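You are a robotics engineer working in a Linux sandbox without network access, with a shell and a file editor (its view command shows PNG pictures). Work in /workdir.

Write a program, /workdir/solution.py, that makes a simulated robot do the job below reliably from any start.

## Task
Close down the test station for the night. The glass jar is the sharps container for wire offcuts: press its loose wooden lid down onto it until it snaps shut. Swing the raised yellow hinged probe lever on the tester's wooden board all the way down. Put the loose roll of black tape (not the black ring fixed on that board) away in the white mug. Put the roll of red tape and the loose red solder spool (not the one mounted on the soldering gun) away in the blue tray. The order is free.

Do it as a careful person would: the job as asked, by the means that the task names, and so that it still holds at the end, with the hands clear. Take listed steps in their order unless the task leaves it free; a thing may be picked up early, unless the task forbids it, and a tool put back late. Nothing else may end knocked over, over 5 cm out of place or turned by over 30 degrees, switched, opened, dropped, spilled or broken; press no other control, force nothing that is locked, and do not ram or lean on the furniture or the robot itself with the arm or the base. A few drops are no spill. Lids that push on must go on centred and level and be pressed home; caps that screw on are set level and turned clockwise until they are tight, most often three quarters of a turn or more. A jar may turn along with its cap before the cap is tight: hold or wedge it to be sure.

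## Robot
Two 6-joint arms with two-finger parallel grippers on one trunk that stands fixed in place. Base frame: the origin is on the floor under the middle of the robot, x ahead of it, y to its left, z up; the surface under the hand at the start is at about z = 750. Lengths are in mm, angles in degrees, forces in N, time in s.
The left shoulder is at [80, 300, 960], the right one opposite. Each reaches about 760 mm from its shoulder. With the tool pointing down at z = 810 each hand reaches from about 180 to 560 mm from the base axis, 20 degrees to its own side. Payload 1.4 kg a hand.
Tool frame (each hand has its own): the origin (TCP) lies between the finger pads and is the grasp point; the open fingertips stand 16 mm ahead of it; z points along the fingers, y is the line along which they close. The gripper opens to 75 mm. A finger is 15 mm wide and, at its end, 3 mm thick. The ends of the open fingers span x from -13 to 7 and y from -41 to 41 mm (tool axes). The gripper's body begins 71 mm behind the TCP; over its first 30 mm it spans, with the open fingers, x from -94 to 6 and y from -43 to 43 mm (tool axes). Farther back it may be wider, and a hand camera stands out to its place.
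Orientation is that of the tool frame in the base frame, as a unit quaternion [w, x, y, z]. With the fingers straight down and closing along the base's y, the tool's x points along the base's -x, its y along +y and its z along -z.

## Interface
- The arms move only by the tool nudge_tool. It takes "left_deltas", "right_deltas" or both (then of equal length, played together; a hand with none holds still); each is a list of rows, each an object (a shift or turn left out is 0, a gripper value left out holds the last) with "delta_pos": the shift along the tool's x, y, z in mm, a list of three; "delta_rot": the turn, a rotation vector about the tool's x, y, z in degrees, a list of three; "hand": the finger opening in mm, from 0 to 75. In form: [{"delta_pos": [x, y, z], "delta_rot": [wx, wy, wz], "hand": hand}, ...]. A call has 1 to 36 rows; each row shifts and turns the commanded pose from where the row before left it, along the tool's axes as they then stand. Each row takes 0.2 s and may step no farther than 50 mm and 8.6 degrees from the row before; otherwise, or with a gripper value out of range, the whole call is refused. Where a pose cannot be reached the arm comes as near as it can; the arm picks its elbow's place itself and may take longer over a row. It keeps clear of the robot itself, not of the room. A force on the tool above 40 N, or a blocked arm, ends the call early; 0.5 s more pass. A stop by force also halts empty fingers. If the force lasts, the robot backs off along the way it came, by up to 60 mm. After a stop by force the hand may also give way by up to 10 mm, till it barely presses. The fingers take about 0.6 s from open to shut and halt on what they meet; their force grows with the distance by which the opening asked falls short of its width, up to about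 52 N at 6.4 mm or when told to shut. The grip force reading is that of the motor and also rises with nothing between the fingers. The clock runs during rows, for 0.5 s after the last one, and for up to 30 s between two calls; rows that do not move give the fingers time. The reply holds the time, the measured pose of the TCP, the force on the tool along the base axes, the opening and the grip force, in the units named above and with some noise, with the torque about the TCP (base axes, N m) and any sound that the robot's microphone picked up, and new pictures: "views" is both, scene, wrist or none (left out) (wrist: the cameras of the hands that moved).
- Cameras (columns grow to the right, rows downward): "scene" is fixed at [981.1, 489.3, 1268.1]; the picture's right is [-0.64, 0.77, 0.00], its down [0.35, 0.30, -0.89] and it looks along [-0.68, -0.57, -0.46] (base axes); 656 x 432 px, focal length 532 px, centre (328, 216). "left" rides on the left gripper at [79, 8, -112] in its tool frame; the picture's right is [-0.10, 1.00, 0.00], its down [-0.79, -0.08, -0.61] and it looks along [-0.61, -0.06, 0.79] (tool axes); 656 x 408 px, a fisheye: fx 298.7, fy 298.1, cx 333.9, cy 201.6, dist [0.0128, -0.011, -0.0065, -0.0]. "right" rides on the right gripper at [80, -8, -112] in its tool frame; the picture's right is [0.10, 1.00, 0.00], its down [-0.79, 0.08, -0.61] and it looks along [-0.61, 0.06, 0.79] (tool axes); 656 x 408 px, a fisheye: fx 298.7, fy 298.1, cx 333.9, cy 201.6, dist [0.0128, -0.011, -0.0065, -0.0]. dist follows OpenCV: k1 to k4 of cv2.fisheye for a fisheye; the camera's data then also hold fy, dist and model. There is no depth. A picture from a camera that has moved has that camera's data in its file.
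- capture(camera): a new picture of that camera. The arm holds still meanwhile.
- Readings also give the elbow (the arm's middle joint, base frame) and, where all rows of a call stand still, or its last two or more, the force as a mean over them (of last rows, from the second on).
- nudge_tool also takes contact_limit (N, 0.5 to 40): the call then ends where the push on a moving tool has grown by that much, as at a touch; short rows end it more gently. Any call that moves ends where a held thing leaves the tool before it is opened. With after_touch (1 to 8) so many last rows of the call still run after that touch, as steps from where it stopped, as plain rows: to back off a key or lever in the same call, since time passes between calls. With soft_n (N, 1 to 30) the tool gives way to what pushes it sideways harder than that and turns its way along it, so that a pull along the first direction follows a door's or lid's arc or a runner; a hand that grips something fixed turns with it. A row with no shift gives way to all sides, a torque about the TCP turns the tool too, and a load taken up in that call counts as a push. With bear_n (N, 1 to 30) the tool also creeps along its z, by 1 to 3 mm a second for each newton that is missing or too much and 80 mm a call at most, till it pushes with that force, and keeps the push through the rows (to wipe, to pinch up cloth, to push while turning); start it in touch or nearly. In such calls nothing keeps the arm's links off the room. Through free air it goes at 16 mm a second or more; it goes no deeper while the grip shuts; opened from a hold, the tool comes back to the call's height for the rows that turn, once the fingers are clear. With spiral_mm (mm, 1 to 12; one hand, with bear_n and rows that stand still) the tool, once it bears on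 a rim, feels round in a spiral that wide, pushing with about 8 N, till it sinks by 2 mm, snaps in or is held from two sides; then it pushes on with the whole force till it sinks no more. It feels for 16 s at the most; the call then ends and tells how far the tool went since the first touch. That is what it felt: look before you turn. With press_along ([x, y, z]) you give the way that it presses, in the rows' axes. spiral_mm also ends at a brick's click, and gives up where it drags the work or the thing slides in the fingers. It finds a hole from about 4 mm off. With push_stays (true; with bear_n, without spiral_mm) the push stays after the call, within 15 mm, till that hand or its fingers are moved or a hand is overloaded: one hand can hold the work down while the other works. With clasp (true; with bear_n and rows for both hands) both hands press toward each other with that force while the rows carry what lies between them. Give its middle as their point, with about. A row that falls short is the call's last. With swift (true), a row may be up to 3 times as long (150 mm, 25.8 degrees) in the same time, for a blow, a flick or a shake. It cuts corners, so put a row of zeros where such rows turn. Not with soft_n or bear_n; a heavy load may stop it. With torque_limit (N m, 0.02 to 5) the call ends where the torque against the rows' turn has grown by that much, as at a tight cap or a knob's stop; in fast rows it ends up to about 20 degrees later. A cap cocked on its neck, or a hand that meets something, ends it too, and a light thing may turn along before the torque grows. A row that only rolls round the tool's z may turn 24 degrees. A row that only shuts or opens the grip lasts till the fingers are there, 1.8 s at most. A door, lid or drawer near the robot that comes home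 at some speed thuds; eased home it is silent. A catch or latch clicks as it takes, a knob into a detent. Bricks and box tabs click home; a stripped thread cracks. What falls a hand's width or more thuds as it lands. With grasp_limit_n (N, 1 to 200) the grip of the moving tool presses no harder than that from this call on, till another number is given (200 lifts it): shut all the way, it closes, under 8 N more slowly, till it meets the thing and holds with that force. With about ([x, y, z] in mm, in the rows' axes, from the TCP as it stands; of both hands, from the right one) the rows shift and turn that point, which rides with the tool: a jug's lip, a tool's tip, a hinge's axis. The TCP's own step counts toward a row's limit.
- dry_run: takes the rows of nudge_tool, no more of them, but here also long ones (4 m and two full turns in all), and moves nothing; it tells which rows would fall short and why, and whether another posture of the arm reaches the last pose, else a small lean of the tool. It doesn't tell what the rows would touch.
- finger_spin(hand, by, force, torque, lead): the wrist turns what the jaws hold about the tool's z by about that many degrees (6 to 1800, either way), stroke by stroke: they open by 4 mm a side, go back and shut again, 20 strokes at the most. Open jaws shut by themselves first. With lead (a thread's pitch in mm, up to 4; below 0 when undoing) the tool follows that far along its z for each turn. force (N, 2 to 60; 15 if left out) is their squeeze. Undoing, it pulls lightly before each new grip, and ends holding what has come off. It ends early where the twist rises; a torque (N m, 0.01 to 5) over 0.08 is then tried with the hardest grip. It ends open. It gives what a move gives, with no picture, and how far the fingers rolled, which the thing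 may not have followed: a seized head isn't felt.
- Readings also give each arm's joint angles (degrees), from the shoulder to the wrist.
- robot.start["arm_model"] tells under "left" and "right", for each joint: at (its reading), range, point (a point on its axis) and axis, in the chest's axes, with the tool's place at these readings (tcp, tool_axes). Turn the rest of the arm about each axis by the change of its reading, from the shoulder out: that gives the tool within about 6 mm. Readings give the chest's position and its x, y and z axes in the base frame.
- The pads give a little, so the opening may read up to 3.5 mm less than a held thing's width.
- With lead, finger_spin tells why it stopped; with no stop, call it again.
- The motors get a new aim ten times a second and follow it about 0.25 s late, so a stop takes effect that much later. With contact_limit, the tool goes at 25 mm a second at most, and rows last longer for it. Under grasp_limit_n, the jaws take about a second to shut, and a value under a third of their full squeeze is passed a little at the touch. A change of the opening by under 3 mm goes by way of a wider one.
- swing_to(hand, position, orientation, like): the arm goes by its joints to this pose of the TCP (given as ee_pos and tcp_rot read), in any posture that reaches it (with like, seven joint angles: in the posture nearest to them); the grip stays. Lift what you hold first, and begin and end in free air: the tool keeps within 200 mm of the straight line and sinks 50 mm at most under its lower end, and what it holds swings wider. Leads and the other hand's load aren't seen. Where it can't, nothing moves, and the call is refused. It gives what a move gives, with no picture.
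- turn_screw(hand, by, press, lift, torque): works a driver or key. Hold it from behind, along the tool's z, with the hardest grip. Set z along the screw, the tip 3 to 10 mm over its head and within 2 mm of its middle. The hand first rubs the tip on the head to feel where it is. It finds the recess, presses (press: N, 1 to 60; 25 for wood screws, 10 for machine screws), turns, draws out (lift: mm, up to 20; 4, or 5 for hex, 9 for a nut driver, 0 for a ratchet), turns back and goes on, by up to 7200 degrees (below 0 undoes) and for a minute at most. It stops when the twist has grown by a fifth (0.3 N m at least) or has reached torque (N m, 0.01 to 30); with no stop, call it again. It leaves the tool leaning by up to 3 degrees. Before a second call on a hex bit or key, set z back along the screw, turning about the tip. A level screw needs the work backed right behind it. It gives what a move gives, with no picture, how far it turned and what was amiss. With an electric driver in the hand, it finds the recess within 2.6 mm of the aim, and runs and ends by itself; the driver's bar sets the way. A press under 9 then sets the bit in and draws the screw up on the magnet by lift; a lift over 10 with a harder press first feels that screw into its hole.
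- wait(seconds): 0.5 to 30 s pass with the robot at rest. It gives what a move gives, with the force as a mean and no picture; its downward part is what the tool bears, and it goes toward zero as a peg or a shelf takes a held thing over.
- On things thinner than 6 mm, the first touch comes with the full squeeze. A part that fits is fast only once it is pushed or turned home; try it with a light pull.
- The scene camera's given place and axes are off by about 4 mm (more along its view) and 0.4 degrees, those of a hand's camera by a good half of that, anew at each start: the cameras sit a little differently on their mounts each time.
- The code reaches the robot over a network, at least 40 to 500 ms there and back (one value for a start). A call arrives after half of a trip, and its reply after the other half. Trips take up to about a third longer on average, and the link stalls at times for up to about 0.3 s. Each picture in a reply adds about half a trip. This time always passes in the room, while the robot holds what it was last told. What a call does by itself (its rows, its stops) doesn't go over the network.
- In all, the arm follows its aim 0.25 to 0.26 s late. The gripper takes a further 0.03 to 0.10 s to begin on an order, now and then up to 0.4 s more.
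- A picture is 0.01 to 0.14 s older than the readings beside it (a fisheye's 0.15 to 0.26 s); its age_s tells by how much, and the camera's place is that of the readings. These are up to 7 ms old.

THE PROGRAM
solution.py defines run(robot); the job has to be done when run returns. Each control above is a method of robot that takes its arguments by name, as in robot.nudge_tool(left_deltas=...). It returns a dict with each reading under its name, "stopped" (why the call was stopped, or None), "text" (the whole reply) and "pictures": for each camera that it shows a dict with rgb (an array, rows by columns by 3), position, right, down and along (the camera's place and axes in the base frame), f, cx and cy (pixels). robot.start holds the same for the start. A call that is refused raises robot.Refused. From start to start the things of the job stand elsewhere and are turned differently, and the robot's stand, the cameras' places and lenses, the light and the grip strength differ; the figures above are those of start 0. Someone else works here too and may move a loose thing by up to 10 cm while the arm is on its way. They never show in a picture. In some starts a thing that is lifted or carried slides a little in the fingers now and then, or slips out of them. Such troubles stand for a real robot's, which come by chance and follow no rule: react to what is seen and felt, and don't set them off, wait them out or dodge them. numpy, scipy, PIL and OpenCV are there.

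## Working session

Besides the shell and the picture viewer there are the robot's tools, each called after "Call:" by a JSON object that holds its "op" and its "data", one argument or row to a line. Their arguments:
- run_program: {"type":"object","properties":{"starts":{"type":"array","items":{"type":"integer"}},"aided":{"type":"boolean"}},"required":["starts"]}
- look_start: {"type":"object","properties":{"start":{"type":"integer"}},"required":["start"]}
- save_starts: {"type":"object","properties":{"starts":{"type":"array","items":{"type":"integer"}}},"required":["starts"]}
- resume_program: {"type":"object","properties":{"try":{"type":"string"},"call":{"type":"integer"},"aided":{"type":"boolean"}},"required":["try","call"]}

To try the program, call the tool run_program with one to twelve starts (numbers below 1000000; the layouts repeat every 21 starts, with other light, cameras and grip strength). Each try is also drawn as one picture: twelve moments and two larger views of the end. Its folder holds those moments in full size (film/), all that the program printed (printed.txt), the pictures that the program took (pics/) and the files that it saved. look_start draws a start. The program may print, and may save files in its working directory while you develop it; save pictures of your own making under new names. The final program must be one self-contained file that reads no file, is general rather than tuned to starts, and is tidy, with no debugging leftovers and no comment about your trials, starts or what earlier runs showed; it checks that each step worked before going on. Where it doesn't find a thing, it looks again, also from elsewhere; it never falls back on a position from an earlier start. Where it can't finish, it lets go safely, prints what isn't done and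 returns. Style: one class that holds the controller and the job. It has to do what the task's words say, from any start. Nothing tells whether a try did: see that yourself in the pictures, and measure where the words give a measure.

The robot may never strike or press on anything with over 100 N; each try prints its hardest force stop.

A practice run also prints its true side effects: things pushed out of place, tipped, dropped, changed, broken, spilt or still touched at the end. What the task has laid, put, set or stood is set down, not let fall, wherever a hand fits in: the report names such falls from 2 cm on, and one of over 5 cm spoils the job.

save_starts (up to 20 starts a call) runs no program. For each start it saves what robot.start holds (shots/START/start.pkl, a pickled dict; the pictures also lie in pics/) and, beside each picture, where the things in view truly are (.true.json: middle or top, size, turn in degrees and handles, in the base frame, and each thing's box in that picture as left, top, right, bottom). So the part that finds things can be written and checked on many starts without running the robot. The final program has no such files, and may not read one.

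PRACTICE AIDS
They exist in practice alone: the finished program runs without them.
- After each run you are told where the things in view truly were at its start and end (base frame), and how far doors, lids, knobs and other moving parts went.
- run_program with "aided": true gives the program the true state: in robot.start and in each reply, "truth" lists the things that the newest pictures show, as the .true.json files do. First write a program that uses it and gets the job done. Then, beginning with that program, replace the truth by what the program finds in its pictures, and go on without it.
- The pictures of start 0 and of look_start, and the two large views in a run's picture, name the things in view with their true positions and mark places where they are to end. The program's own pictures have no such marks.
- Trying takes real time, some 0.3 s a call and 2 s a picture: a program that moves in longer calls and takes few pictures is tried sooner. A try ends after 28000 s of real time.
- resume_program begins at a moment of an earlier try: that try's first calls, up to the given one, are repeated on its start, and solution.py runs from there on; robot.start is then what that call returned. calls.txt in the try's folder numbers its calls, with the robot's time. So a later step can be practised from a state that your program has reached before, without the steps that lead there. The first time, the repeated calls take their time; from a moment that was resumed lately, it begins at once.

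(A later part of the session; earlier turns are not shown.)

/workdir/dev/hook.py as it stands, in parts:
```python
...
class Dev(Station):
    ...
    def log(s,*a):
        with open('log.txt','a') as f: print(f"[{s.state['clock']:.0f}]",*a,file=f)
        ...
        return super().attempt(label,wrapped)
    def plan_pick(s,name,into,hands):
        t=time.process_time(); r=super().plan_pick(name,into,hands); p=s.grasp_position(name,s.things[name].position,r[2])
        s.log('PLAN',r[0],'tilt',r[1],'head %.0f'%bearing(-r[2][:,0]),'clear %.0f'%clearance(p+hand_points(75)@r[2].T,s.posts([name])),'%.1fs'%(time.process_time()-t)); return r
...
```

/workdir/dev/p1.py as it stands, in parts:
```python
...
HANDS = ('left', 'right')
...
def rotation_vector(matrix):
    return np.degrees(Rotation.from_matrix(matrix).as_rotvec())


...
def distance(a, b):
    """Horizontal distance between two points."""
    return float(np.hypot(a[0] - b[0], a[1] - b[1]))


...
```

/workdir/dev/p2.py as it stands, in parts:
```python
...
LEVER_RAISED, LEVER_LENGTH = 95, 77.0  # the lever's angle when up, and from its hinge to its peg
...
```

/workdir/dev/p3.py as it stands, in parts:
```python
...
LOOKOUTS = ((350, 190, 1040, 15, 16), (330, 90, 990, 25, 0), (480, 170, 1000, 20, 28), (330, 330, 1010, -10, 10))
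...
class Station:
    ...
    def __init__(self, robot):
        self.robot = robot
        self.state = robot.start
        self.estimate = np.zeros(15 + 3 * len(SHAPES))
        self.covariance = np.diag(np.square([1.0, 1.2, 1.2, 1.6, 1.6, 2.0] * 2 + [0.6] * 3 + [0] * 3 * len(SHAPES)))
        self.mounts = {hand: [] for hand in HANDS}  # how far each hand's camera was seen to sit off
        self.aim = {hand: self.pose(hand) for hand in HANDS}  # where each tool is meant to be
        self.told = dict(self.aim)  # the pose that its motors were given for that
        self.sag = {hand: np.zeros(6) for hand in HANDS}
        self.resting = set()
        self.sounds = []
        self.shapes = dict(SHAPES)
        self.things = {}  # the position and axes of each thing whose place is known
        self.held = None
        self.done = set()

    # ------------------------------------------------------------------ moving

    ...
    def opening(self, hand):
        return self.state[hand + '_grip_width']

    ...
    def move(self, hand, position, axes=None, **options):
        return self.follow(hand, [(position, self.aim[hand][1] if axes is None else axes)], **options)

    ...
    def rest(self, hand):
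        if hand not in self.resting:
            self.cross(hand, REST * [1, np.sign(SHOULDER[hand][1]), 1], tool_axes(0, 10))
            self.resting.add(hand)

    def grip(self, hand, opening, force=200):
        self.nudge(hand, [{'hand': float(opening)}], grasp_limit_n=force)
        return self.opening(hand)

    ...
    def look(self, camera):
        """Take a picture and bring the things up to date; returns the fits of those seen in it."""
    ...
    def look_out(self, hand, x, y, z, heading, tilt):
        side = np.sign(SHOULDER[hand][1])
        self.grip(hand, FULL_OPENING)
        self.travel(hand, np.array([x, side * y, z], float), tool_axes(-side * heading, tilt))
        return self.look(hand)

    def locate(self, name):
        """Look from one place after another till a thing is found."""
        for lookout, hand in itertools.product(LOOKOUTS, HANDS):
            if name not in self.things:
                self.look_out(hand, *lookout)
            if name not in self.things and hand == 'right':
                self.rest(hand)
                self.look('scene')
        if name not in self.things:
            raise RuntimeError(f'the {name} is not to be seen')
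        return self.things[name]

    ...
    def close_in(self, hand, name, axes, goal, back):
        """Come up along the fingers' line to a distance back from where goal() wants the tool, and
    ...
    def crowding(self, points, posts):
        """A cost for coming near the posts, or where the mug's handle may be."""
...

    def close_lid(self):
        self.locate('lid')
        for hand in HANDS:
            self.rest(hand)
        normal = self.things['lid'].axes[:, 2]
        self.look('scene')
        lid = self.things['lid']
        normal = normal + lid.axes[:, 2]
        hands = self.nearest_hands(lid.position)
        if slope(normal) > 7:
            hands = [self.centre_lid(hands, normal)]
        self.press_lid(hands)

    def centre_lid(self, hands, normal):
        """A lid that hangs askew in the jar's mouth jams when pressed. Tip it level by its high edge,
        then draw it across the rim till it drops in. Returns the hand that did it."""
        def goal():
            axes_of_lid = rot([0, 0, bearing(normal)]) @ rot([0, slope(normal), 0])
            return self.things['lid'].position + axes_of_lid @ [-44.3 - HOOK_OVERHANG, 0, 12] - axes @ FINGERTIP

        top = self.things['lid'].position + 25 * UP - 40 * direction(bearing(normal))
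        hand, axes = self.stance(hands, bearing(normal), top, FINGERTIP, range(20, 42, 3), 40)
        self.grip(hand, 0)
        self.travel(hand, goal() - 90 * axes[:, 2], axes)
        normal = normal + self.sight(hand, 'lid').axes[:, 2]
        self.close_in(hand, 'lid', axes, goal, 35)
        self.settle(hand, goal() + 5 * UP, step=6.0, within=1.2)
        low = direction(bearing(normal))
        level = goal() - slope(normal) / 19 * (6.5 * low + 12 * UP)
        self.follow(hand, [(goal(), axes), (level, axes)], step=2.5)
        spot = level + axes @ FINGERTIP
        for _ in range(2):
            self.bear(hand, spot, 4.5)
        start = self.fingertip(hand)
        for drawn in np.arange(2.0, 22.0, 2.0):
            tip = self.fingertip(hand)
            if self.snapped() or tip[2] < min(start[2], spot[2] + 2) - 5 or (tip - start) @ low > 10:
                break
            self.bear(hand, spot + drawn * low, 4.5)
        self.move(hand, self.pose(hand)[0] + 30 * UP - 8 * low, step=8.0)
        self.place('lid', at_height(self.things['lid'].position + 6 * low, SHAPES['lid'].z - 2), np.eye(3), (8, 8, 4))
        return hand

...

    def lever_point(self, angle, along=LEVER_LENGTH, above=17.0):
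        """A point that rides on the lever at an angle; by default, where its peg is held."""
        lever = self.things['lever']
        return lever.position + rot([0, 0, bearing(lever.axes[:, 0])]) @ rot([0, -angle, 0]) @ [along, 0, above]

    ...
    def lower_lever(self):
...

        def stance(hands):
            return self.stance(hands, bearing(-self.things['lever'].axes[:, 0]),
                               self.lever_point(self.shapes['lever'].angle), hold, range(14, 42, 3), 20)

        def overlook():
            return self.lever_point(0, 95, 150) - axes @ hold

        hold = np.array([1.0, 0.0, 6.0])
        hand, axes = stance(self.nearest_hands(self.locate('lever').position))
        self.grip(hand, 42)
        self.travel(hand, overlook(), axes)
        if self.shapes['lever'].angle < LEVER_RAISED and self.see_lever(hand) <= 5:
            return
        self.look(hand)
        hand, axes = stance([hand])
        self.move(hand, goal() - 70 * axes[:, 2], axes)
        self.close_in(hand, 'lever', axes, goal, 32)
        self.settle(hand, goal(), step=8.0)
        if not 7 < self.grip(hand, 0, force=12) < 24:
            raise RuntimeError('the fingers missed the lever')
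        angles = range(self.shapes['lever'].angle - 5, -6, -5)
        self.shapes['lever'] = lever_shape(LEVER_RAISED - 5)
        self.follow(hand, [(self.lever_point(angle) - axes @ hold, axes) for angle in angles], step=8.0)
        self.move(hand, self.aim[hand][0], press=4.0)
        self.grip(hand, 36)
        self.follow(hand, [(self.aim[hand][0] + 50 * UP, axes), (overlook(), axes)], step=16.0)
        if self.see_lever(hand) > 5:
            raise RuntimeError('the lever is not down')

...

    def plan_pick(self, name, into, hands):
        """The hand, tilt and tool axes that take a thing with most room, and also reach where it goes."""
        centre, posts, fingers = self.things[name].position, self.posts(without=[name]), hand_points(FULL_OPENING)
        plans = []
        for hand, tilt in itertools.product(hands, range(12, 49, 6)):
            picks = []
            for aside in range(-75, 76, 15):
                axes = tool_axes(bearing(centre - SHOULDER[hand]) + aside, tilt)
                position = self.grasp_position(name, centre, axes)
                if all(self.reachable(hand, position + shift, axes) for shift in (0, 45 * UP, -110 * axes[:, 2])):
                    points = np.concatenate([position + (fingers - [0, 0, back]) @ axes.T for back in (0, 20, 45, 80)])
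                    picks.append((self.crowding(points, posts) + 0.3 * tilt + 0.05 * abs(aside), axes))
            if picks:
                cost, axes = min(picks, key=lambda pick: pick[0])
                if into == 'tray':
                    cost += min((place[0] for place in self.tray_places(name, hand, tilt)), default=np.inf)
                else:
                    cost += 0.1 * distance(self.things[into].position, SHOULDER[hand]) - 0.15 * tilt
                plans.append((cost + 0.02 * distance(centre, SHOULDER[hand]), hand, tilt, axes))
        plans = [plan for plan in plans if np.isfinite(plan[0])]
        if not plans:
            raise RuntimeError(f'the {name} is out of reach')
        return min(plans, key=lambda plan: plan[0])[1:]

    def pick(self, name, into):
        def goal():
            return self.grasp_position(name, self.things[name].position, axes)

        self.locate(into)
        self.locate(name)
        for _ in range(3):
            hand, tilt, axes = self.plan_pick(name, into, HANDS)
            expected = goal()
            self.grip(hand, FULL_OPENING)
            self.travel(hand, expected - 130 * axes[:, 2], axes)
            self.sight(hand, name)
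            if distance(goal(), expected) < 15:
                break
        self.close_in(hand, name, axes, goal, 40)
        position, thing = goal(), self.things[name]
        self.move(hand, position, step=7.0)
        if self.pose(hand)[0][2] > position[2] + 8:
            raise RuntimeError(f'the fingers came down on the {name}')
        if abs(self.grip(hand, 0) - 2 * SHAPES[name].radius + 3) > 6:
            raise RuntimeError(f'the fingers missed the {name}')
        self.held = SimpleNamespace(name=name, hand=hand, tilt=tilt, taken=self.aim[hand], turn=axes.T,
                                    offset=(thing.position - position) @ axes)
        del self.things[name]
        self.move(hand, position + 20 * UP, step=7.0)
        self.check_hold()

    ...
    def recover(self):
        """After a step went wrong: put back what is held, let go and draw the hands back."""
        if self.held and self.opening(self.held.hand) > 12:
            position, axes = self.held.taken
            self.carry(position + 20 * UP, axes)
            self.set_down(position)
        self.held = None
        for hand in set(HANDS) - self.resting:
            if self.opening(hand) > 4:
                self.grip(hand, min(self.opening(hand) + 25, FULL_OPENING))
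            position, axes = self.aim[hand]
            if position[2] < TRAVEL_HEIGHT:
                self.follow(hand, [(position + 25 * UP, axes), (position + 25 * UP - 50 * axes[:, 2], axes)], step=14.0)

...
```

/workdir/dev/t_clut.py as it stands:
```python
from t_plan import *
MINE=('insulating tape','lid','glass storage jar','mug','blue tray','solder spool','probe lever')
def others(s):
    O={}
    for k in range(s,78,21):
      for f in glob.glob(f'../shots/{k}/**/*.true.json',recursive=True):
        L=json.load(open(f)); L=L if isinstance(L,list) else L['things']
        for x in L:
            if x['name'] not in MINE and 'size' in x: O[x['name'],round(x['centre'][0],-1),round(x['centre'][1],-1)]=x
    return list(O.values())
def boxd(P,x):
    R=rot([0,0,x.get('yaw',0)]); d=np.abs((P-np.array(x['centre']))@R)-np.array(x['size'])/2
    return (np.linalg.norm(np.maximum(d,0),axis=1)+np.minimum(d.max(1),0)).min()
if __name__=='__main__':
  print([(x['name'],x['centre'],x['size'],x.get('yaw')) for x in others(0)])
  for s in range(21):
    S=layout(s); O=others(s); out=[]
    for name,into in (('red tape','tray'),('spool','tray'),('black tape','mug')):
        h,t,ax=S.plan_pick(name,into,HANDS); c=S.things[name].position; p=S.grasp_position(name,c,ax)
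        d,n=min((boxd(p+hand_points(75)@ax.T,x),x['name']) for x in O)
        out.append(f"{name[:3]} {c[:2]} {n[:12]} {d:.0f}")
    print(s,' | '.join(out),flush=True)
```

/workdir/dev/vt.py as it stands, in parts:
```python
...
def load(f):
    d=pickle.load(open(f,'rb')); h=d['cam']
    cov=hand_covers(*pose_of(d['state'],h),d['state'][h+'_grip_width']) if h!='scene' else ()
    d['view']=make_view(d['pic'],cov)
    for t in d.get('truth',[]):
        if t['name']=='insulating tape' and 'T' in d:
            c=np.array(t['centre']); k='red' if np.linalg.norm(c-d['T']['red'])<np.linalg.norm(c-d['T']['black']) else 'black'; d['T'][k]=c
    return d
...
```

View /workdir/dev/z.png

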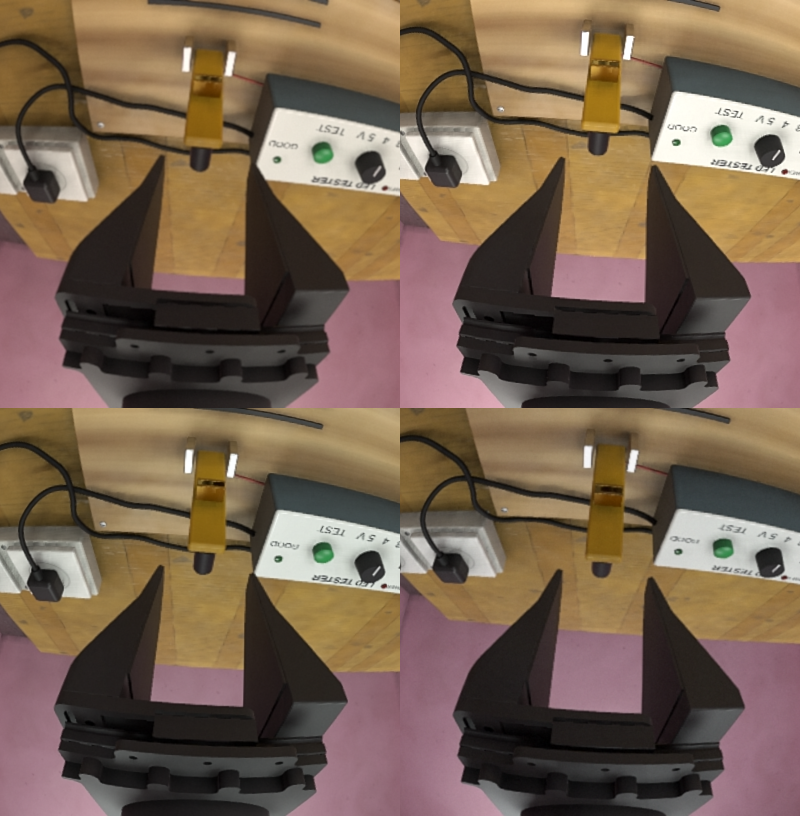

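```bash
cd /workdir; sed -n '1,/===== lever/p' runs/017_start27/log.txt | cut -c1-200 | sed 's/wrapped\///; s/close_lid/CL/' | grep -v "/grip\|/cross" | head -60; python3 - <<'E'
import pickle,glob,cv2,numpy as np
fs=sorted(glob.glob(f'runs/017_start27/snap*.pkl'))
ims=[pickle.load(open(f,'rb'))['pic']['rgb'][:408] for f in fs[:2]]
cv2.imwrite('dev/z.png',np.hstack(ims)[:,:,::-1])
E
```

```text
[0] ===== survey
[6] LOOK 1 right red t:0.56(35,23,1) spool:0.67(45,29,0) tray:0.72(25,16,0) lever:0.53(39,3,-0)
[13] LOOK 2 left red t:0.70(12,4,1) black:0.66(14,3,1) spool:0.65(14,5,0) mug:0.48(18,2,0) tray:0.75(10,4,-0) lever:0.47(20,-6,-0)
[13] ===== lid
[17] LOOK 3 left red t:0.73(11,4,1) black:0.68(14,3,0) spool:0.65(12,4,0) mug:0.61(17,2,0) tray:0.75(9,4,-0) lever:0.48(18,-6,-0) TRUE lid [527.   3. 844.] 19 jar [530.   7. 792.]
[24] LOOK 4 right red t:0.59(8,1,1) black:0.54(12,1,1) spool:0.69(9,2,-0) mug:0.45(14,-1,0) tray:0.73(5,1,-0) lever:0.68(12,-8,-0) TRUE lid [527.   3. 844.] 19 jar [530.   7. 792.]
[27] LOOK 5 scene red t:0.68(-3,0,1) black:0.64(-1,-1,1) spool:0.67(-2,1,-0) mug:0.75(-0,-1,0) lid:0.76(-12,-9,-4) s23@46 tray:0.44(-4,-0,-0) lever:0.71(-0,-6,-0) TRUE lid [527.   3. 844.] 19 jar [530
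[27] LOOK 6 scene red t:0.68(-4,1,1) black:0.62(-3,-0,1) spool:0.67(-3,1,-0) mug:0.75(-3,-0,0) lid:0.83(-13,-7,-5) s22@46 tray:0.44(-6,-0,-0) lever:0.71(-3,-5,-0) TRUE lid [527.   3. 844.] 19 jar [530
[34] LOOK 7 right red t:0.59(-6,-1,0) black:0.54(-4,-1,1) spool:0.68(-5,0,-0) mug:0.45(-3,-1,0) lid:0.74(-6,-4,-1) s19@45 tray:0.63(-6,-2,-0) lever:0.60(-3,-5,-0) TRUE lid [527.   3. 844.] 19 jar [530
[37] centre_lid/close_in/settle r 4 aim [483.1 -39.5 919.9] err [-1.1 -1.1 -4.6] w 0.0
[38] centre_lid/close_in/settle r 1 aim [483.1 -39.5 919.9] err [ 0.6 -1.3  0.5] w 0.0
[38] LOOK 8 right red t:0.58(-6,-1,0) black:0.52(-4,-0,1) spool:0.65(-5,1,-0) mug:0.41(-2,-1,0) lid:0.66(-5,-4,-0) s17@44 tray:0.57(-5,-2,-0) lever:0.60(-3,-5,-0) TRUE lid [527.   3. 844.] 19 jar [530
[42] CL/centre_lid/settle r 6 aim [492.  -31.1 892.4] err [1.3 0.8 1. ] w 0.0
[43] CL/centre_lid/settle r 1 aim [492.  -31.1 892.4] err [-1.9 -1.3 -3.7] w 0.0
[44] CL/centre_lid/settle r 1 aim [492.  -31.1 892.4] err [1.  0.6 1.3] w 0.0
[44] CL/centre_lid/settle r 1 aim [492.  -31.1 892.4] err [1.1 0.8 1.6] w 0.0
[47] CL/centre_lid r 10 aim [487.  -36.3 874.1] err [-0.5  1.6  4.2] w 0.0
[48] CL/centre_lid/bear r 3 aim [487.  -36.3 878.2] err [-6.1 -1.  -3.8] w 0.0
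[50] CL/centre_lid/bear r 2 aim [487.  -36.3 874.4] err [-7.1 -2.5 -2.1] w 0.0
[51] CL/centre_lid/bear r 2 aim [488.4 -34.8 872.2] err [-8.9 -3.7 -0.7] w 0.0
[52] CL/centre_lid/bear r 2 aim [489.8 -33.4 871.4] err [-8.8 -3.5 -8.4] w 0.0
[53] CL/centre_lid r 4 aim [475.4 -42.6 893. ] err [0.7 0.9 3.4] w 0.0
[53] PLACE lid [521.8  -0.8 843.8] -> [526.    3.5 839. ] (8, 8, 4)
[56] LOOK 9 right red t:0.65(-6,-1,0) black:0.54(-5,-0,1) spool:0.64(-6,1,-0) mug:0.40(-3,-1,0) lid:0.59(-6,-5,2) s0@-47 lever:0.59(-4,-4,-0) TRUE lid [531.   8. 838.] 0 jar [531.   7. 792.]
[60] CL/press_lid/settle r 5 aim [522.9   1.9 880.7] err [-3.8  1.   0.3] w 0.0
[61] CL/press_lid/settle r 1 aim [522.9   1.9 880.7] err [1.4 0.9 1.1] w 0.0
[62] CL/press_lid r 3 aim [522.9   1.9 868.7] err [-1.1 -1.2  2. ] w 0.0
[63] CL/press_lid/bear r 1 aim [522.9   1.9 870.7] err [-2.5 -0.5 -2.2] w 0.0 heard: snap
[64] CL/press_lid/bear r 2 aim [522.9   1.9 868.4] err [-2.5 -0.6 -1.8] w 0.0
[65] CL/press_lid/bear r 1 aim [522.9   1.9 866.5] err [-2.9 -1.6 -1.7] w 0.0
[66] CL/press_lid/bear r 2 aim [522.9   1.9 864.8] err [-1.8 -1.3  5.2] w 0.0
[68] CL/press_lid r 6 aim [494.6 -16.6 941.2] err [ 1.6 -0.4  0.9] w 0.0
[68] LOOK 10 right red t:0.66(-6,-1,0) black:0.55(-5,0,1) spool:0.66(-6,1,-0) mug:0.40(-3,-1,0) lid:0.60(-7,-5,2) s1@-40 lever:0.64(-4,-4,-0) TRUE lid [531.   8. 838.] 0 jar [531.   7. 792.]
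[68] ===== lever
```

View /workdir/dev/z.png

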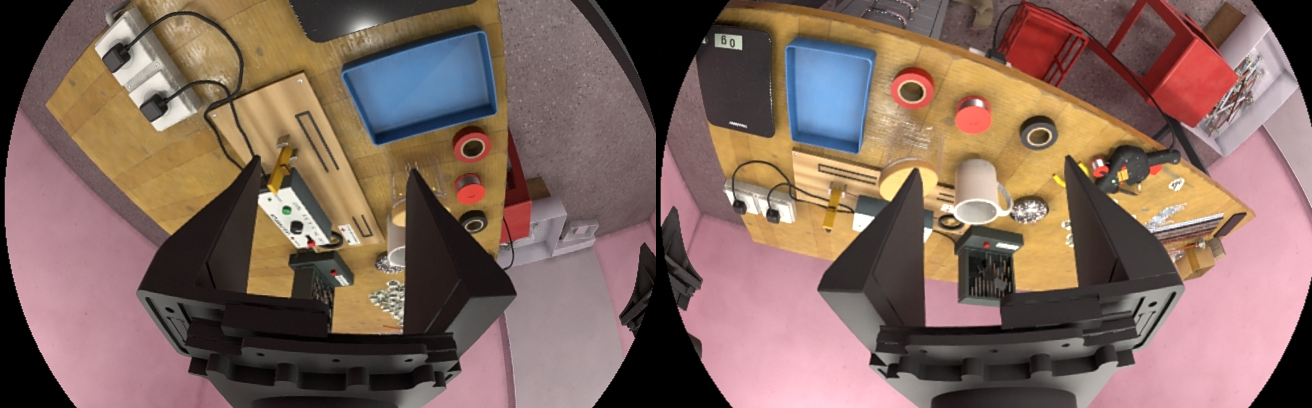

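```bash
cd /workdir/dev; python3 - <<'E'
s=open('p3.py').read()
def rep(a,b):
    global s
    assert s.count(a)==1,(s.count(a),a)
    s=s.replace(a,b)
rep("""        self.held = None
        self.done = set()
""","""        self.held = None
        self.grasps = []  # the place, hand and tool axes of each grasp that was begun
        self.done = set()
""")
rep("""        for lookout, hand in itertools.product(LOOKOUTS, HANDS):
            if name not in self.things:
                self.look_out(hand, *lookout)
            if name not in self.things and hand == 'right':
                self.rest(hand)
                self.look('scene')
""","""        for lookout, hand in itertools.product(LOOKOUTS, HANDS):
            if name not in self.things and hand == HANDS[0]:
                self.look_from_afar()
            if name not in self.things:
                self.look_out(hand, *lookout)
""")
rep("""    def locate(self, name):""","""    def look_from_afar(self):
        for hand in HANDS:
            self.rest(hand)
        return self.look('scene')

    def locate(self, name):""")
rep("""        self.locate('lid')
        for hand in HANDS:
            self.rest(hand)
        normal = self.things['lid'].axes[:, 2]
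        self.look('scene')
""","""        normal = self.locate('lid').axes[:, 2]
        self.look_from_afar()
""")
rep("np.arange(2.0, 22.0, 2.0)","np.arange(2.0, 32.0, 2.0)")
rep("along=LEVER_LENGTH, above=17.0","along=LEVER_LENGTH, above=22.0")
rep("hold = np.array([1.0, 0.0, 6.0])","hold = np.array([1.0, 0.0, 8.5])")
rep("""        angles = range(self.shapes['lever'].angle - 5, -6, -5)
""","""        angles = [*range(self.shapes['lever'].angle - 5, 10, -5), 10, 7, 5, 3, 2, 1, 0, -1, -2, -3]
""")
rep("""        self.move(hand, self.aim[hand][0], press=4.0)
""","""        for force in (1.5, 3.0, 4.5, 0.0):
            self.move(hand, self.aim[hand][0], press=force)
""")
rep("""                    picks.append((self.crowding(points, posts) + 0.3 * tilt + 0.05 * abs(aside), axes))
""","""                    cost = self.crowding(points, posts) + self.repetition(centre, hand, axes)
                    picks.append((cost + 0.3 * tilt + 0.05 * abs(aside), axes))
""")
rep("""    def plan_pick(self, name, into, hands):""","""    def repetition(self, centre, hand, axes):
        \"\"\"A cost for grasping a thing that still lies at a place in a way that was tried there before.\"\"\"
        return sum(max(0.0, 25 - np.linalg.norm(rotation_vector(axes.T @ tried)))
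                   for place, by, tried in self.grasps if by == hand and distance(place, centre) < 15)

    def plan_pick(self, name, into):""")
rep("itertools.product(hands, range(12, 49, 6))","itertools.product(HANDS, range(12, 49, 6))")
rep("self.plan_pick(name, into, HANDS)","self.plan_pick(name, into)")
rep("""        self.close_in(hand, name, axes, goal, 40)
""","""        self.grasps.append((self.things[name].position, hand, axes))
        self.close_in(hand, name, axes, goal, 40)
""")
rep("""        if self.held and self.opening(self.held.hand) > 12:
""","""        if self.held and self.grip(self.held.hand, 0) > 12:
""")
open('p3.py','w').write(s)
s=open('hook.py').read()
s=s.replace("def plan_pick(s,name,into,hands)","def plan_pick(s,name,into)").replace("plan_pick(name,into,hands)","plan_pick(name,into)")
open('hook.py','w').write(s)
for f in ('t_plan.py','t_clut.py'):
    s=open(f).read().replace("into,HANDS)","into)"); open(f,'w').write(s)
E
./mk.sh hook.py; cat > /workdir/dev/sumlog.sh <<'E'
#!/bin/bash
# short summary of a run's logs
for d in /workdir/runs/$1_start*; do echo "--- $(basename $d) $(tail -1 $d/log.txt | cut -d' ' -f1) $(tail -1 $d/printed.txt | cut -c1-80)"; grep -h "TROUBLE\|LEVER\|thud" $d/log.txt | sed 's/wrapped\///; s/RuntimeError//; s/; the commanded pose is now the measured one//; s/ aim .*heard/ heard/' | cut -c1-150; done
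E
chmod +x sumlog.sh
```

```text
(no output)
```

Call:
{"op": "run_program", "data": {
  "starts": [43,44,45,46,47,49,50,52],
  "aided": true
}}

```text
start 43: the program ran to its end; ended at 201 s after 114 calls; force stops 0; side effects: none; picture: runs/019_start43/film.png
truly, at the start (base frame, mm): glass storage jar middle [495.0, -28.0, 792.0], turned -135.0 degrees; probe lever middle [534.0, -246.0, 823.0], turned to 95.0 degrees (shut 0.0, open 95.0); insulating tape middle [571.0, 159.0, 759.0], turned -49.0 degrees; mug middle [615.0, 37.0, 797.0], turned 151.0 degrees; solder spool middle [453.0, 99.0, 764.0], turned -76.0 degrees; blue tray middle [333.0, -101.0, 765.0], turned -139.0 degrees; insulating tape middle [372.0, 49.0, 759.0], turned -125.0 degrees; led tester cord middle [514.0, -343.0, 776.0]; kitchen scale middle [226.0, -247.0, 759.0], turned -135.0 degrees; fume fan cord middle [576.0, -314.0, 761.0]; led tester plug middle [516.0, -460.0, 787.0], turned -135.0 degrees; fume fan plug middle [445.0, -530.0, 787.0], turned -135.0 degrees; test button middle [625.0, -206.0, 817.0], slid to -0.0 (shut 0.0, open 4.0); soldering gun plug middle [455.0, 125.0, 665.0], turned -135.0 degrees; lid middle [492.0, -32.0, 844.0], turned -135.0 degrees; voltage dial middle [660.0, -177.0, 820.0], turned to 0.0 degrees (shut -40.0, open 40.0)
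truly, at the end (base frame, mm): glass storage jar middle [495.0, -28.0, 792.0], turned -135.0 degrees; probe lever middle [497.0, -209.0, 780.0], turned to -0.0 degrees (shut 0.0, open 95.0); mug middle [615.0, 37.0, 797.0], turned 151.0 degrees; solder spool middle [300.0, -67.0, 768.0], turned -137.0 degrees; blue tray middle [330.0, -104.0, 765.0], turned -139.0 degrees; insulating tape middle [362.0, -135.0, 763.0], turned -141.0 degrees; kitchen scale middle [226.0, -247.0, 759.0], turned -135.0 degrees; led tester cord middle [514.0, -343.0, 776.0]; fume fan plug middle [445.0, -530.0, 787.0], turned -135.0 degrees; led tester plug middle [516.0, -460.0, 787.0], turned -135.0 degrees; fume fan cord middle [576.0, -314.0, 761.0]; lid middle [495.0, -28.0, 838.0], turned -138.0 degrees; test button middle [625.0, -206.0, 817.0], slid to -0.0 (shut 0.0, open 4.0); soldering gun plug middle [455.0, 125.0, 665.0], turned -135.0 degrees; voltage dial middle [660.0, -177.0, 820.0], turned to 0.0 degrees (shut -40.0, open 40.0)
truly, parts that move: probe lever turns from 0 (shut) to 95 (open) degrees: 95 at the start, -0 to 95 on the way, -0 at the end; test button slides from 0 (shut) to 4 (open) mm: -0 at the start, -0 to -0 on the way, -0 at the end; voltage dial turns from -40 (shut) to 40 (open) degrees: 0 at the start, 0 to 0 on the way, 0 at the end; tester power switch slides from 0 (shut) to 12 (open) mm: 0 at the start, 0 to 0 on the way, 0 at the end; kitchen scale tare button slides from 0 (shut) to 2 (open) mm: -0 at the start, -0 to -0 on the way, -0 at the end; pliers handle turns from 0 (shut) to 32 (open) degrees: 17 at the start, 17 to 17 on the way, 17 at the end; gun power switch slides from 0 (shut) to 8 (open) mm: 8 at the start, 8 to 8 on the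 way, 8 at the end
The test station is closed down.

start 44: the program ran to its end; ended at 242 s after 135 calls; force stops 0; side effects: none; picture: runs/019_start44/film.png
truly, at the start (base frame, mm): glass storage jar middle [495.0, -28.0, 792.0], turned -135.0 degrees; probe lever middle [534.0, -246.0, 823.0], turned to 95.0 degrees (shut 0.0, open 95.0); insulating tape middle [586.0, 193.0, 759.0], turned 158.0 degrees; mug middle [634.0, 38.0, 797.0], turned -88.0 degrees; solder spool middle [445.0, 103.0, 764.0], turned 10.0 degrees; blue tray middle [361.0, -119.0, 765.0], turned -133.0 degrees; insulating tape middle [385.0, 19.0, 759.0], turned -43.0 degrees; led tester cord middle [514.0, -343.0, 776.0]; led tester plug middle [516.0, -460.0, 787.0], turned -135.0 degrees; fume fan cord middle [576.0, -314.0, 761.0]; kitchen scale middle [226.0, -247.0, 759.0], turned -135.0 degrees; fume fan plug middle [445.0, -530.0, 787.0], turned -135.0 degrees; test button middle [625.0, -206.0, 817.0], slid to -0.0 (shut 0.0, open 4.0); gun power switch middle [664.0, 307.0, 786.0], slid to 8.0 (shut 0.0, open 8.0); soldering gun plug middle [455.0, 125.0, 665.0], turned -135.0 degrees; lid middle [492.0, -32.0, 844.0], turned -135.0 degrees
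truly, at the end (base frame, mm): glass storage jar middle [495.0, -28.0, 792.0], turned -135.0 degrees; probe lever middle [497.0, -209.0, 780.0], turned to -0.0 degrees (shut 0.0, open 95.0); mug middle [634.0, 38.0, 797.0], turned -88.0 degrees; solder spool middle [302.0, -52.0, 768.0], turned -48.0 degrees; blue tray middle [337.0, -85.0, 765.0], turned -131.0 degrees; insulating tape middle [367.0, -116.0, 763.0], turned 38.0 degrees; kitchen scale middle [226.0, -247.0, 759.0], turned -135.0 degrees; led tester cord middle [514.0, -343.0, 776.0]; fume fan plug middle [445.0, -530.0, 787.0], turned -135.0 degrees; led tester plug middle [516.0, -460.0, 787.0], turned -135.0 degrees; fume fan cord middle [576.0, -314.0, 761.0]; test button middle [625.0, -206.0, 817.0], slid to -0.0 (shut 0.0, open 4.0); lid middle [495.0, -28.0, 838.0], turned -138.0 degrees; soldering gun plug middle [455.0, 125.0, 665.0], turned -135.0 degrees; gun power switch middle [664.0, 307.0, 786.0], slid to 8.0 (shut 0.0, open 8.0); voltage dial middle [660.0, -177.0, 820.0], turned to 0.0 degrees (shut -40.0, open 40.0)
truly, parts that move: probe lever turns from 0 (shut) to 95 (open) degrees: 95 at the start, -0 to 95 on the way, -0 at the end; test button slides from 0 (shut) to 4 (open) mm: -0 at the start, -0 to -0 on the way, -0 at the end; gun power switch slides from 0 (shut) to 8 (open) mm: 8 at the start, 8 to 8 on the way, 8 at the end; voltage dial turns from -40 (shut) to 40 (open) degrees: 0 at the start, 0 to 0 on the way, 0 at the end; tester power switch slides from 0 (shut) to 12 (open) mm: 0 at the start, 0 to 0 on the way, 0 at the end; pliers handle turns from 0 (shut) to 32 (open) degrees: 17 at the start, 17 to 17 on the way, 17 at the end; solder feed trigger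 slides from 0 (shut) to 9 (open) mm: -0 at the start, -0 to -0 on the way, -0 at the end
red tape: something lies under the red tape
The test station is closed down.

start 45: the program ran to its end; ended at 235 s after 130 calls; force stops 0; side effects: none; picture: runs/019_start45/film.png
truly, at the start (base frame, mm): glass storage jar middle [420.0, -20.0, 792.0], turned -90.0 degrees; probe lever middle [601.0, -146.0, 823.0], turned to 95.0 degrees (shut 0.0, open 95.0); insulating tape middle [337.0, 179.0, 759.0], turned -176.0 degrees; mug middle [470.0, 92.0, 797.0], turned 11.0 degrees; solder spool middle [293.0, 89.0, 764.0], turned 135.0 degrees; blue tray middle [375.0, -180.0, 765.0], turned -87.0 degrees; insulating tape middle [326.0, -52.0, 759.0], turned -87.0 degrees; gun power switch middle [302.0, 337.0, 786.0], slid to 8.0 (shut 0.0, open 8.0); soldering gun middle [306.0, 384.0, 766.0], turned -88.0 degrees; lid middle [420.0, -25.0, 844.0], turned -90.0 degrees; long-nose pliers middle [395.0, 326.0, 755.0], turned -117.0 degrees; solder feed trigger middle [285.0, 429.0, 763.0], slid to -0.0 (shut 0.0, open 9.0); pliers handle middle [418.0, 299.0, 755.0], turned to 17.0 degrees (shut 0.0, open 32.0); lamp cap middle [447.0, 396.0, 756.0], turned -31.0 degrees; lamp cap middle [443.0, 450.0, 756.0], turned 92.0 degrees; steel wool middle [525.0, 265.0, 768.0], turned -90.0 degrees
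truly, at the end (base frame, mm): glass storage jar middle [420.0, -20.0, 792.0], turned -90.0 degrees; probe lever middle [549.0, -146.0, 780.0], turned to -0.0 degrees (shut 0.0, open 95.0); insulating tape middle [452.0, 88.0, 766.0], turned 179.0 degrees; mug middle [470.0, 92.0, 797.0], turned 11.0 degrees; solder spool middle [342.0, -202.0, 768.0], turned 81.0 degrees; blue tray middle [400.0, -197.0, 765.0], turned -87.0 degrees; insulating tape middle [427.0, -196.0, 763.0], turned -149.0 degrees; gun power switch middle [302.0, 337.0, 786.0], slid to 8.0 (shut 0.0, open 8.0); soldering gun middle [306.0, 384.0, 766.0], turned -88.0 degrees; kitchen scale tare button middle [299.0, -420.0, 769.0], slid to -0.0 (shut 0.0, open 2.0); kitchen scale middle [385.0, -365.0, 759.0], turned -90.0 degrees; long-nose pliers middle [395.0, 326.0, 755.0], turned -117.0 degrees; solder feed trigger middle [285.0, 429.0, 763.0], slid to -0.0 (shut 0.0, open 9.0); pliers handle middle [418.0, 299.0, 755.0], turned to 17.0 degrees (shut 0.0, open 32.0); plastic chip middle [330.0, 445.0, 751.0], turned -90.0 degrees; lamp cap middle [447.0, 396.0, 756.0], turned -31.0 degrees
truly, parts that move: probe lever turns from 0 (shut) to 95 (open) degrees: 95 at the start, -0 to 95 on the way, -0 at the end; gun power switch slides from 0 (shut) to 8 (open) mm: 8 at the start, 8 to 8 on the way, 8 at the end; solder feed trigger slides from 0 (shut) to 9 (open) mm: -0 at the start, -0 to -0 on the way, -0 at the end; pliers handle turns from 0 (shut) to 32 (open) degrees: 17 at the start, 17 to 17 on the way, 17 at the end; kitchen scale tare button slides from 0 (shut) to 2 (open) mm: -0 at the start, -0 to -0 on the way, -0 at the end; test button slides from 0 (shut) to 4 (open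) mm: -0 at the start, -0 to -0 on the way, -0 at the end; voltage dial turns from -40 (shut) to 40 (open) degrees: 0 at the start, 0 to 0 on the way, 0 at the end; tester power switch slides from 0 (shut) to 12 (open) mm: 0 at the start, 0 to 0 on the way, 0 at the end
spool: the spool is not where it was
The test station is closed down.

start 46: the program ran to its end; ended at 206 s after 121 calls; force stops 0; side effects: none; picture: runs/019_start46/film.png
truly, at the start (base frame, mm): glass storage jar middle [530.0, -64.0, 792.0], turned -135.0 degrees; probe lever middle [570.0, -281.0, 823.0], turned to 95.0 degrees (shut 0.0, open 95.0); insulating tape middle [625.0, 160.0, 759.0], turned -130.0 degrees; mug middle [604.0, 32.0, 797.0], turned -134.0 degrees; solder spool middle [525.0, 92.0, 764.0], turned 40.0 degrees; blue tray middle [356.0, -120.0, 765.0], turned -140.0 degrees; insulating tape middle [415.0, 13.0, 759.0], turned 129.0 degrees; kitchen scale middle [262.0, -283.0, 759.0], turned -135.0 degrees; led tester cord middle [550.0, -379.0, 776.0]; fume fan cord middle [612.0, -350.0, 761.0]; led tester plug middle [552.0, -495.0, 787.0], turned -135.0 degrees; lid middle [527.0, -67.0, 844.0], turned -135.0 degrees; test button middle [660.0, -242.0, 817.0], slid to -0.0 (shut 0.0, open 4.0); fume fan plug middle [481.0, -566.0, 787.0], turned -135.0 degrees; short wire middle [539.0, -72.0, 756.0], turned -135.0 degrees; short wire middle [526.0, -59.0, 756.0], turned -135.0 degrees
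truly, at the end (base frame, mm): glass storage jar middle [530.0, -64.0, 792.0], turned -135.0 degrees; probe lever middle [532.0, -244.0, 780.0], turned to -0.0 degrees (shut 0.0, open 95.0); mug middle [604.0, 32.0, 797.0], turned -134.0 degrees; solder spool middle [380.0, -154.0, 768.0], turned 9.0 degrees; blue tray middle [356.0, -120.0, 765.0], turned -141.0 degrees; insulating tape middle [328.0, -85.0, 763.0], turned 112.0 degrees; kitchen scale middle [262.0, -283.0, 759.0], turned -135.0 degrees; kitchen scale tare button middle [162.0, -261.0, 769.0], slid to -0.0 (shut 0.0, open 2.0); led tester cord middle [550.0, -379.0, 776.0]; fume fan plug middle [481.0, -566.0, 787.0], turned -135.0 degrees; led tester plug middle [552.0, -495.0, 787.0], turned -135.0 degrees; lid middle [530.0, -64.0, 838.0], turned -136.0 degrees; fume fan cord middle [612.0, -350.0, 761.0]; test button middle [660.0, -242.0, 817.0], slid to -0.0 (shut 0.0, open 4.0); voltage dial middle [696.0, -212.0, 820.0], turned to 0.0 degrees (shut -40.0, open 40.0); soldering gun plug middle [490.0, 90.0, 665.0], turned -135.0 degrees
truly, parts that move: probe lever turns from 0 (shut) to 95 (open) degrees: 95 at the start, -0 to 95 on the way, -0 at the end; test button slides from 0 (shut) to 4 (open) mm: -0 at the start, -0 to -0 on the way, -0 at the end; voltage dial turns from -40 (shut) to 40 (open) degrees: 0 at the start, 0 to 0 on the way, 0 at the end; kitchen scale tare button slides from 0 (shut) to 2 (open) mm: -0 at the start, -0 to -0 on the way, -0 at the end; tester power switch slides from 0 (shut) to 12 (open) mm: 0 at the start, 0 to 0 on the way, 0 at the end; top bench drawer unit drawer slides from 0 (shut) to 315 (open) mm: 0 at the start, 0 to 0 on the way, 0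 at the end; gun power switch slides from 0 (shut) to 8 (open) mm: 8 at the start, 8 to 8 on the way, 8 at the end; pliers handle turns from 0 (shut) to 32 (open) degrees: 17 at the start, 17 to 17 on the way, 17 at the end
black tape: the black tape is not where it was
The test station is closed down.

start 47: the program ran to its end; ended at 211 s after 125 calls; force stops 0; side effects: none; picture: runs/019_start47/film.png
truly, at the start (base frame, mm): glass storage jar middle [495.0, -28.0, 792.0], turned -135.0 degrees; probe lever middle [534.0, -246.0, 823.0], turned to 95.0 degrees (shut 0.0, open 95.0); insulating tape middle [538.0, 165.0, 759.0], turned -131.0 degrees; mug middle [584.0, 47.0, 797.0], turned -64.0 degrees; solder spool middle [468.0, 110.0, 764.0], turned 158.0 degrees; blue tray middle [316.0, -62.0, 765.0], turned 46.0 degrees; insulating tape middle [386.0, 48.0, 759.0], turned 34.0 degrees; kitchen scale middle [226.0, -247.0, 759.0], turned -135.0 degrees; lid middle [492.0, -32.0, 844.0], turned -135.0 degrees; led tester cord middle [514.0, -343.0, 776.0]; soldering gun plug middle [455.0, 125.0, 665.0], turned -135.0 degrees; gun power switch middle [664.0, 307.0, 786.0], slid to 8.0 (shut 0.0, open 8.0); test button middle [625.0, -206.0, 817.0], slid to -0.0 (shut 0.0, open 4.0)
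truly, at the end (base frame, mm): glass storage jar middle [505.0, -19.0, 792.0], turned -134.0 degrees; probe lever middle [497.0, -209.0, 780.0], turned to -0.0 degrees (shut 0.0, open 95.0); mug middle [584.0, 47.0, 797.0], turned -64.0 degrees; solder spool middle [289.0, -25.0, 768.0], turned -111.0 degrees; blue tray middle [312.0, -65.0, 765.0], turned 46.0 degrees; insulating tape middle [345.0, -92.0, 763.0], turned 3.0 degrees; kitchen scale middle [226.0, -247.0, 759.0], turned -135.0 degrees; led tester cord middle [514.0, -343.0, 776.0]; led tester plug middle [516.0, -460.0, 787.0], turned -135.0 degrees; fume fan plug middle [445.0, -530.0, 787.0], turned -135.0 degrees; fume fan cord middle [576.0, -314.0, 761.0]; test button middle [625.0, -206.0, 817.0], slid to -0.0 (shut 0.0, open 4.0); lid middle [505.0, -19.0, 838.0], turned -135.0 degrees; soldering gun plug middle [455.0, 125.0, 665.0], turned -135.0 degrees; voltage dial middle [660.0, -177.0, 820.0], turned to 0.0 degrees (shut -40.0, open 40.0); gun power switch middle [664.0, 307.0, 786.0], slid to 8.0 (shut 0.0, open 8.0)
truly, parts that move: probe lever turns from 0 (shut) to 95 (open) degrees: 95 at the start, -0 to 95 on the way, -0 at the end; gun power switch slides from 0 (shut) to 8 (open) mm: 8 at the start, 8 to 8 on the way, 8 at the end; test button slides from 0 (shut) to 4 (open) mm: -0 at the start, -0 to -0 on the way, -0 at the end; voltage dial turns from -40 (shut) to 40 (open) degrees: 0 at the start, 0 to 0 on the way, 0 at the end; tester power switch slides from 0 (shut) to 12 (open) mm: 0 at the start, 0 to 0 on the way, 0 at the end; pliers handle turns from 0 (shut) to 32 (open) degrees: 17 at the start, 17 to 17 on the way, 17 at the end
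The test station is closed down.

start 49: the program ran to its end; ended at 197 s after 113 calls; force stops 0; side effects: none; picture: runs/019_start49/film.png
truly, at the start (base frame, mm): glass storage jar middle [495.0, -28.0, 792.0], turned -135.0 degrees; probe lever middle [534.0, -246.0, 823.0], turned to 95.0 degrees (shut 0.0, open 95.0); insulating tape middle [591.0, 165.0, 759.0], turned 80.0 degrees; mug middle [630.0, 50.0, 797.0], turned -135.0 degrees; solder spool middle [445.0, 127.0, 764.0], turned -160.0 degrees; blue tray middle [327.0, -99.0, 765.0], turned -133.0 degrees; insulating tape middle [381.0, 22.0, 759.0], turned 25.0 degrees; kitchen scale middle [226.0, -247.0, 759.0], turned -135.0 degrees; lid middle [492.0, -32.0, 844.0], turned -135.0 degrees; soldering gun plug middle [455.0, 125.0, 665.0], turned -135.0 degrees; led tester cord middle [514.0, -343.0, 776.0]
truly, at the end (base frame, mm): glass storage jar middle [495.0, -28.0, 792.0], turned -135.0 degrees; probe lever middle [497.0, -209.0, 780.0], turned to -0.0 degrees (shut 0.0, open 95.0); mug middle [630.0, 50.0, 797.0], turned -136.0 degrees; solder spool middle [289.0, -66.0, 768.0], turned 167.0 degrees; blue tray middle [323.0, -101.0, 765.0], turned -132.0 degrees; insulating tape middle [353.0, -127.0, 763.0], turned 87.0 degrees; kitchen scale middle [226.0, -247.0, 759.0], turned -135.0 degrees; led tester cord middle [514.0, -343.0, 776.0]; fume fan plug middle [445.0, -530.0, 787.0], turned -135.0 degrees; led tester plug middle [516.0, -460.0, 787.0], turned -135.0 degrees; fume fan cord middle [576.0, -314.0, 761.0]; lid middle [495.0, -28.0, 838.0], turned -137.0 degrees; test button middle [625.0, -206.0, 817.0], slid to -0.0 (shut 0.0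, open 4.0); soldering gun plug middle [455.0, 125.0, 665.0], turned -135.0 degrees; voltage dial middle [660.0, -177.0, 820.0], turned to 0.0 degrees (shut -40.0, open 40.0)
truly, parts that move: probe lever turns from 0 (shut) to 95 (open) degrees: 95 at the start, -0 to 95 on the way, -0 at the end; test button slides from 0 (shut) to 4 (open) mm: -0 at the start, -0 to -0 on the way, -0 at the end; voltage dial turns from -40 (shut) to 40 (open) degrees: 0 at the start, 0 to 0 on the way, 0 at the end; tester power switch slides from 0 (shut) to 12 (open) mm: 0 at the start, 0 to 0 on the way, 0 at the end; kitchen scale tare button slides from 0 (shut) to 2 (open) mm: -0 at the start, -0 to -0 on the way, -0 at the end; pliers handle turns from 0 (shut) to 32 (open) degrees: 17 at the start, 17 to 17 on the way, 17 at the end; gun power switch slides from 0 (shut) to 8 (open) mm: 8 at the start, 8 to 8 on the way, 8 at the end; solder feed trigger slides from 0 (shut) to 9 (open) mm: -0 at the start, -0 to -0 on the way, -0 at the end
The test station is closed down.

start 50: the program ran to its end; ended at 192 s after 115 calls; force stops 0; side effects: mug was pushed out of place; mug is still touched; picture: runs/019_start50/film.png
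truly, at the start (base frame, mm): glass storage jar middle [495.0, -28.0, 792.0], turned -135.0 degrees; probe lever middle [534.0, -246.0, 823.0], turned to 95.0 degrees (shut 0.0, open 95.0); insulating tape middle [566.0, 178.0, 759.0], turned 175.0 degrees; mug middle [626.0, 45.0, 797.0], turned -109.0 degrees; solder spool middle [492.0, 110.0, 764.0], turned -146.0 degrees; blue tray middle [333.0, -73.0, 765.0], turned -134.0 degrees; insulating tape middle [378.0, 47.0, 759.0], turned -28.0 degrees; led tester cord middle [514.0, -343.0, 776.0]; fume fan cord middle [576.0, -314.0, 761.0]; kitchen scale middle [226.0, -247.0, 759.0], turned -135.0 degrees; led tester plug middle [516.0, -460.0, 787.0], turned -135.0 degrees; fume fan plug middle [445.0, -530.0, 787.0], turned -135.0 degrees; test button middle [625.0, -206.0, 817.0], slid to -0.0 (shut 0.0, open 4.0); soldering gun plug middle [455.0, 125.0, 665.0], turned -135.0 degrees; lid middle [492.0, -32.0, 844.0], turned -135.0 degrees; voltage dial middle [660.0, -177.0, 820.0], turned to 0.0 degrees (shut -40.0, open 40.0)
truly, at the end (base frame, mm): glass storage jar middle [495.0, -28.0, 792.0], turned -135.0 degrees; probe lever middle [497.0, -209.0, 780.0], turned to -0.0 degrees (shut 0.0, open 95.0); mug middle [286.0, 311.0, 921.0], turned -88.0 degrees; solder spool middle [297.0, -38.0, 768.0], turned -178.0 degrees; blue tray middle [333.0, -73.0, 765.0], turned -134.0 degrees; insulating tape middle [359.0, -103.0, 763.0], turned 32.0 degrees; kitchen scale middle [226.0, -247.0, 759.0], turned -135.0 degrees; led tester cord middle [514.0, -343.0, 776.0]; fume fan plug middle [445.0, -530.0, 787.0], turned -135.0 degrees; led tester plug middle [516.0, -460.0, 787.0], turned -135.0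 degrees; fume fan cord middle [576.0, -314.0, 761.0]; test button middle [625.0, -206.0, 817.0], slid to -0.0 (shut 0.0, open 4.0); lid middle [495.0, -28.0, 837.0], turned -134.0 degrees; voltage dial middle [660.0, -177.0, 820.0], turned to 0.0 degrees (shut -40.0, open 40.0); soldering gun middle [700.0, 338.0, 766.0], turned -133.0 degrees
truly, parts that move: probe lever turns from 0 (shut) to 95 (open) degrees: 95 at the start, -0 to 95 on the way, -0 at the end; test button slides from 0 (shut) to 4 (open) mm: -0 at the start, -0 to -0 on the way, -0 at the end; voltage dial turns from -40 (shut) to 40 (open) degrees: 0 at the start, 0 to 0 on the way, 0 at the end; tester power switch slides from 0 (shut) to 12 (open) mm: 0 at the start, 0 to 0 on the way, 0 at the end; kitchen scale tare button slides from 0 (shut) to 2 (open) mm: -0 at the start, -0 to -0 on the way, -0 at the end; pliers handle turns from 0 (shut) to 32 (open) degrees: 17 at the start, 17 to 17 on the way, 17 at the end; gun power switch slides from 0 (shut) to 8 (open) mm: 8 at the start, 8 to 8 on the way, 8 at the end
The test station is closed down.

start 52: the program ran to its end; ended at 226 s after 145 calls; force stops 0; side effects: none; picture: runs/019_start52/film.png
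truly, at the start (base frame, mm): glass storage jar middle [495.0, -28.0, 792.0], turned -135.0 degrees; probe lever middle [534.0, -246.0, 823.0], turned to 95.0 degrees (shut 0.0, open 95.0); insulating tape middle [545.0, 165.0, 759.0], turned 35.0 degrees; mug middle [602.0, 51.0, 797.0], turned 116.0 degrees; solder spool middle [477.0, 83.0, 764.0], turned -38.0 degrees; blue tray middle [334.0, -99.0, 765.0], turned 51.0 degrees; insulating tape middle [407.0, 30.0, 759.0], turned 75.0 degrees; led tester cord middle [514.0, -343.0, 776.0]; kitchen scale middle [226.0, -247.0, 759.0], turned -135.0 degrees; led tester plug middle [516.0, -460.0, 787.0], turned -135.0 degrees; fume fan cord middle [576.0, -314.0, 761.0]; fume fan plug middle [445.0, -530.0, 787.0], turned -135.0 degrees; test button middle [625.0, -206.0, 817.0], slid to -0.0 (shut 0.0, open 4.0); soldering gun plug middle [455.0, 125.0, 665.0], turned -135.0 degrees; gun power switch middle [664.0, 307.0, 786.0], slid to 8.0 (shut 0.0, open 8.0); lid middle [492.0, -32.0, 844.0], turned -135.0 degrees
truly, at the end (base frame, mm): glass storage jar middle [495.0, -28.0, 792.0], turned -135.0 degrees; probe lever middle [497.0, -209.0, 780.0], turned to -0.0 degrees (shut 0.0, open 95.0); mug middle [602.0, 51.0, 797.0], turned 116.0 degrees; solder spool middle [299.0, -70.0, 768.0], turned -84.0 degrees; blue tray middle [335.0, -101.0, 765.0], turned 51.0 degrees; insulating tape middle [371.0, -128.0, 763.0], turned 77.0 degrees; kitchen scale middle [226.0, -247.0, 759.0], turned -135.0 degrees; led tester cord middle [514.0, -343.0, 776.0]; fume fan plug middle [445.0, -530.0, 787.0], turned -135.0 degrees; led tester plug middle [516.0, -460.0, 787.0], turned -135.0 degrees; fume fan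 cord middle [576.0, -314.0, 761.0]; test button middle [625.0, -206.0, 817.0], slid to -0.0 (shut 0.0, open 4.0); lid middle [496.0, -28.0, 838.0], turned -134.0 degrees; soldering gun plug middle [455.0, 125.0, 665.0], turned -135.0 degrees; gun power switch middle [664.0, 307.0, 786.0], slid to 8.0 (shut 0.0, open 8.0); voltage dial middle [660.0, -177.0, 820.0], turned to 0.0 degrees (shut -40.0, open 40.0)
truly, parts that move: probe lever turns from 0 (shut) to 95 (open) degrees: 95 at the start, -0 to 95 on the way, -0 at the end; test button slides from 0 (shut) to 4 (open) mm: -0 at the start, -0 to -0 on the way, -0 at the end; gun power switch slides from 0 (shut) to 8 (open) mm: 8 at the start, 8 to 8 on the way, 8 at the end; voltage dial turns from -40 (shut) to 40 (open) degrees: 0 at the start, 0 to 0 on the way, 0 at the end; tester power switch slides from 0 (shut) to 12 (open) mm: 0 at the start, 0 to 0 on the way, 0 at the end; top bench drawer unit drawer slides from 0 (shut) to 315 (open) mm: 0 at the start, 0 to 0 on the way, 0 at the end; pliers handle turns from 0 (shut) to 32 (open) degrees: 17 at the start, 17 to 17 on the way, 17 at the end; kitchen scale tare button slides from 0 (shut) to 2 (open) mm: -0 at the start, -0 to -0 on the way, -0 at the end
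lid: the lid has not snapped shut
spool: the spool is not where it was
The test station is closed down.
```

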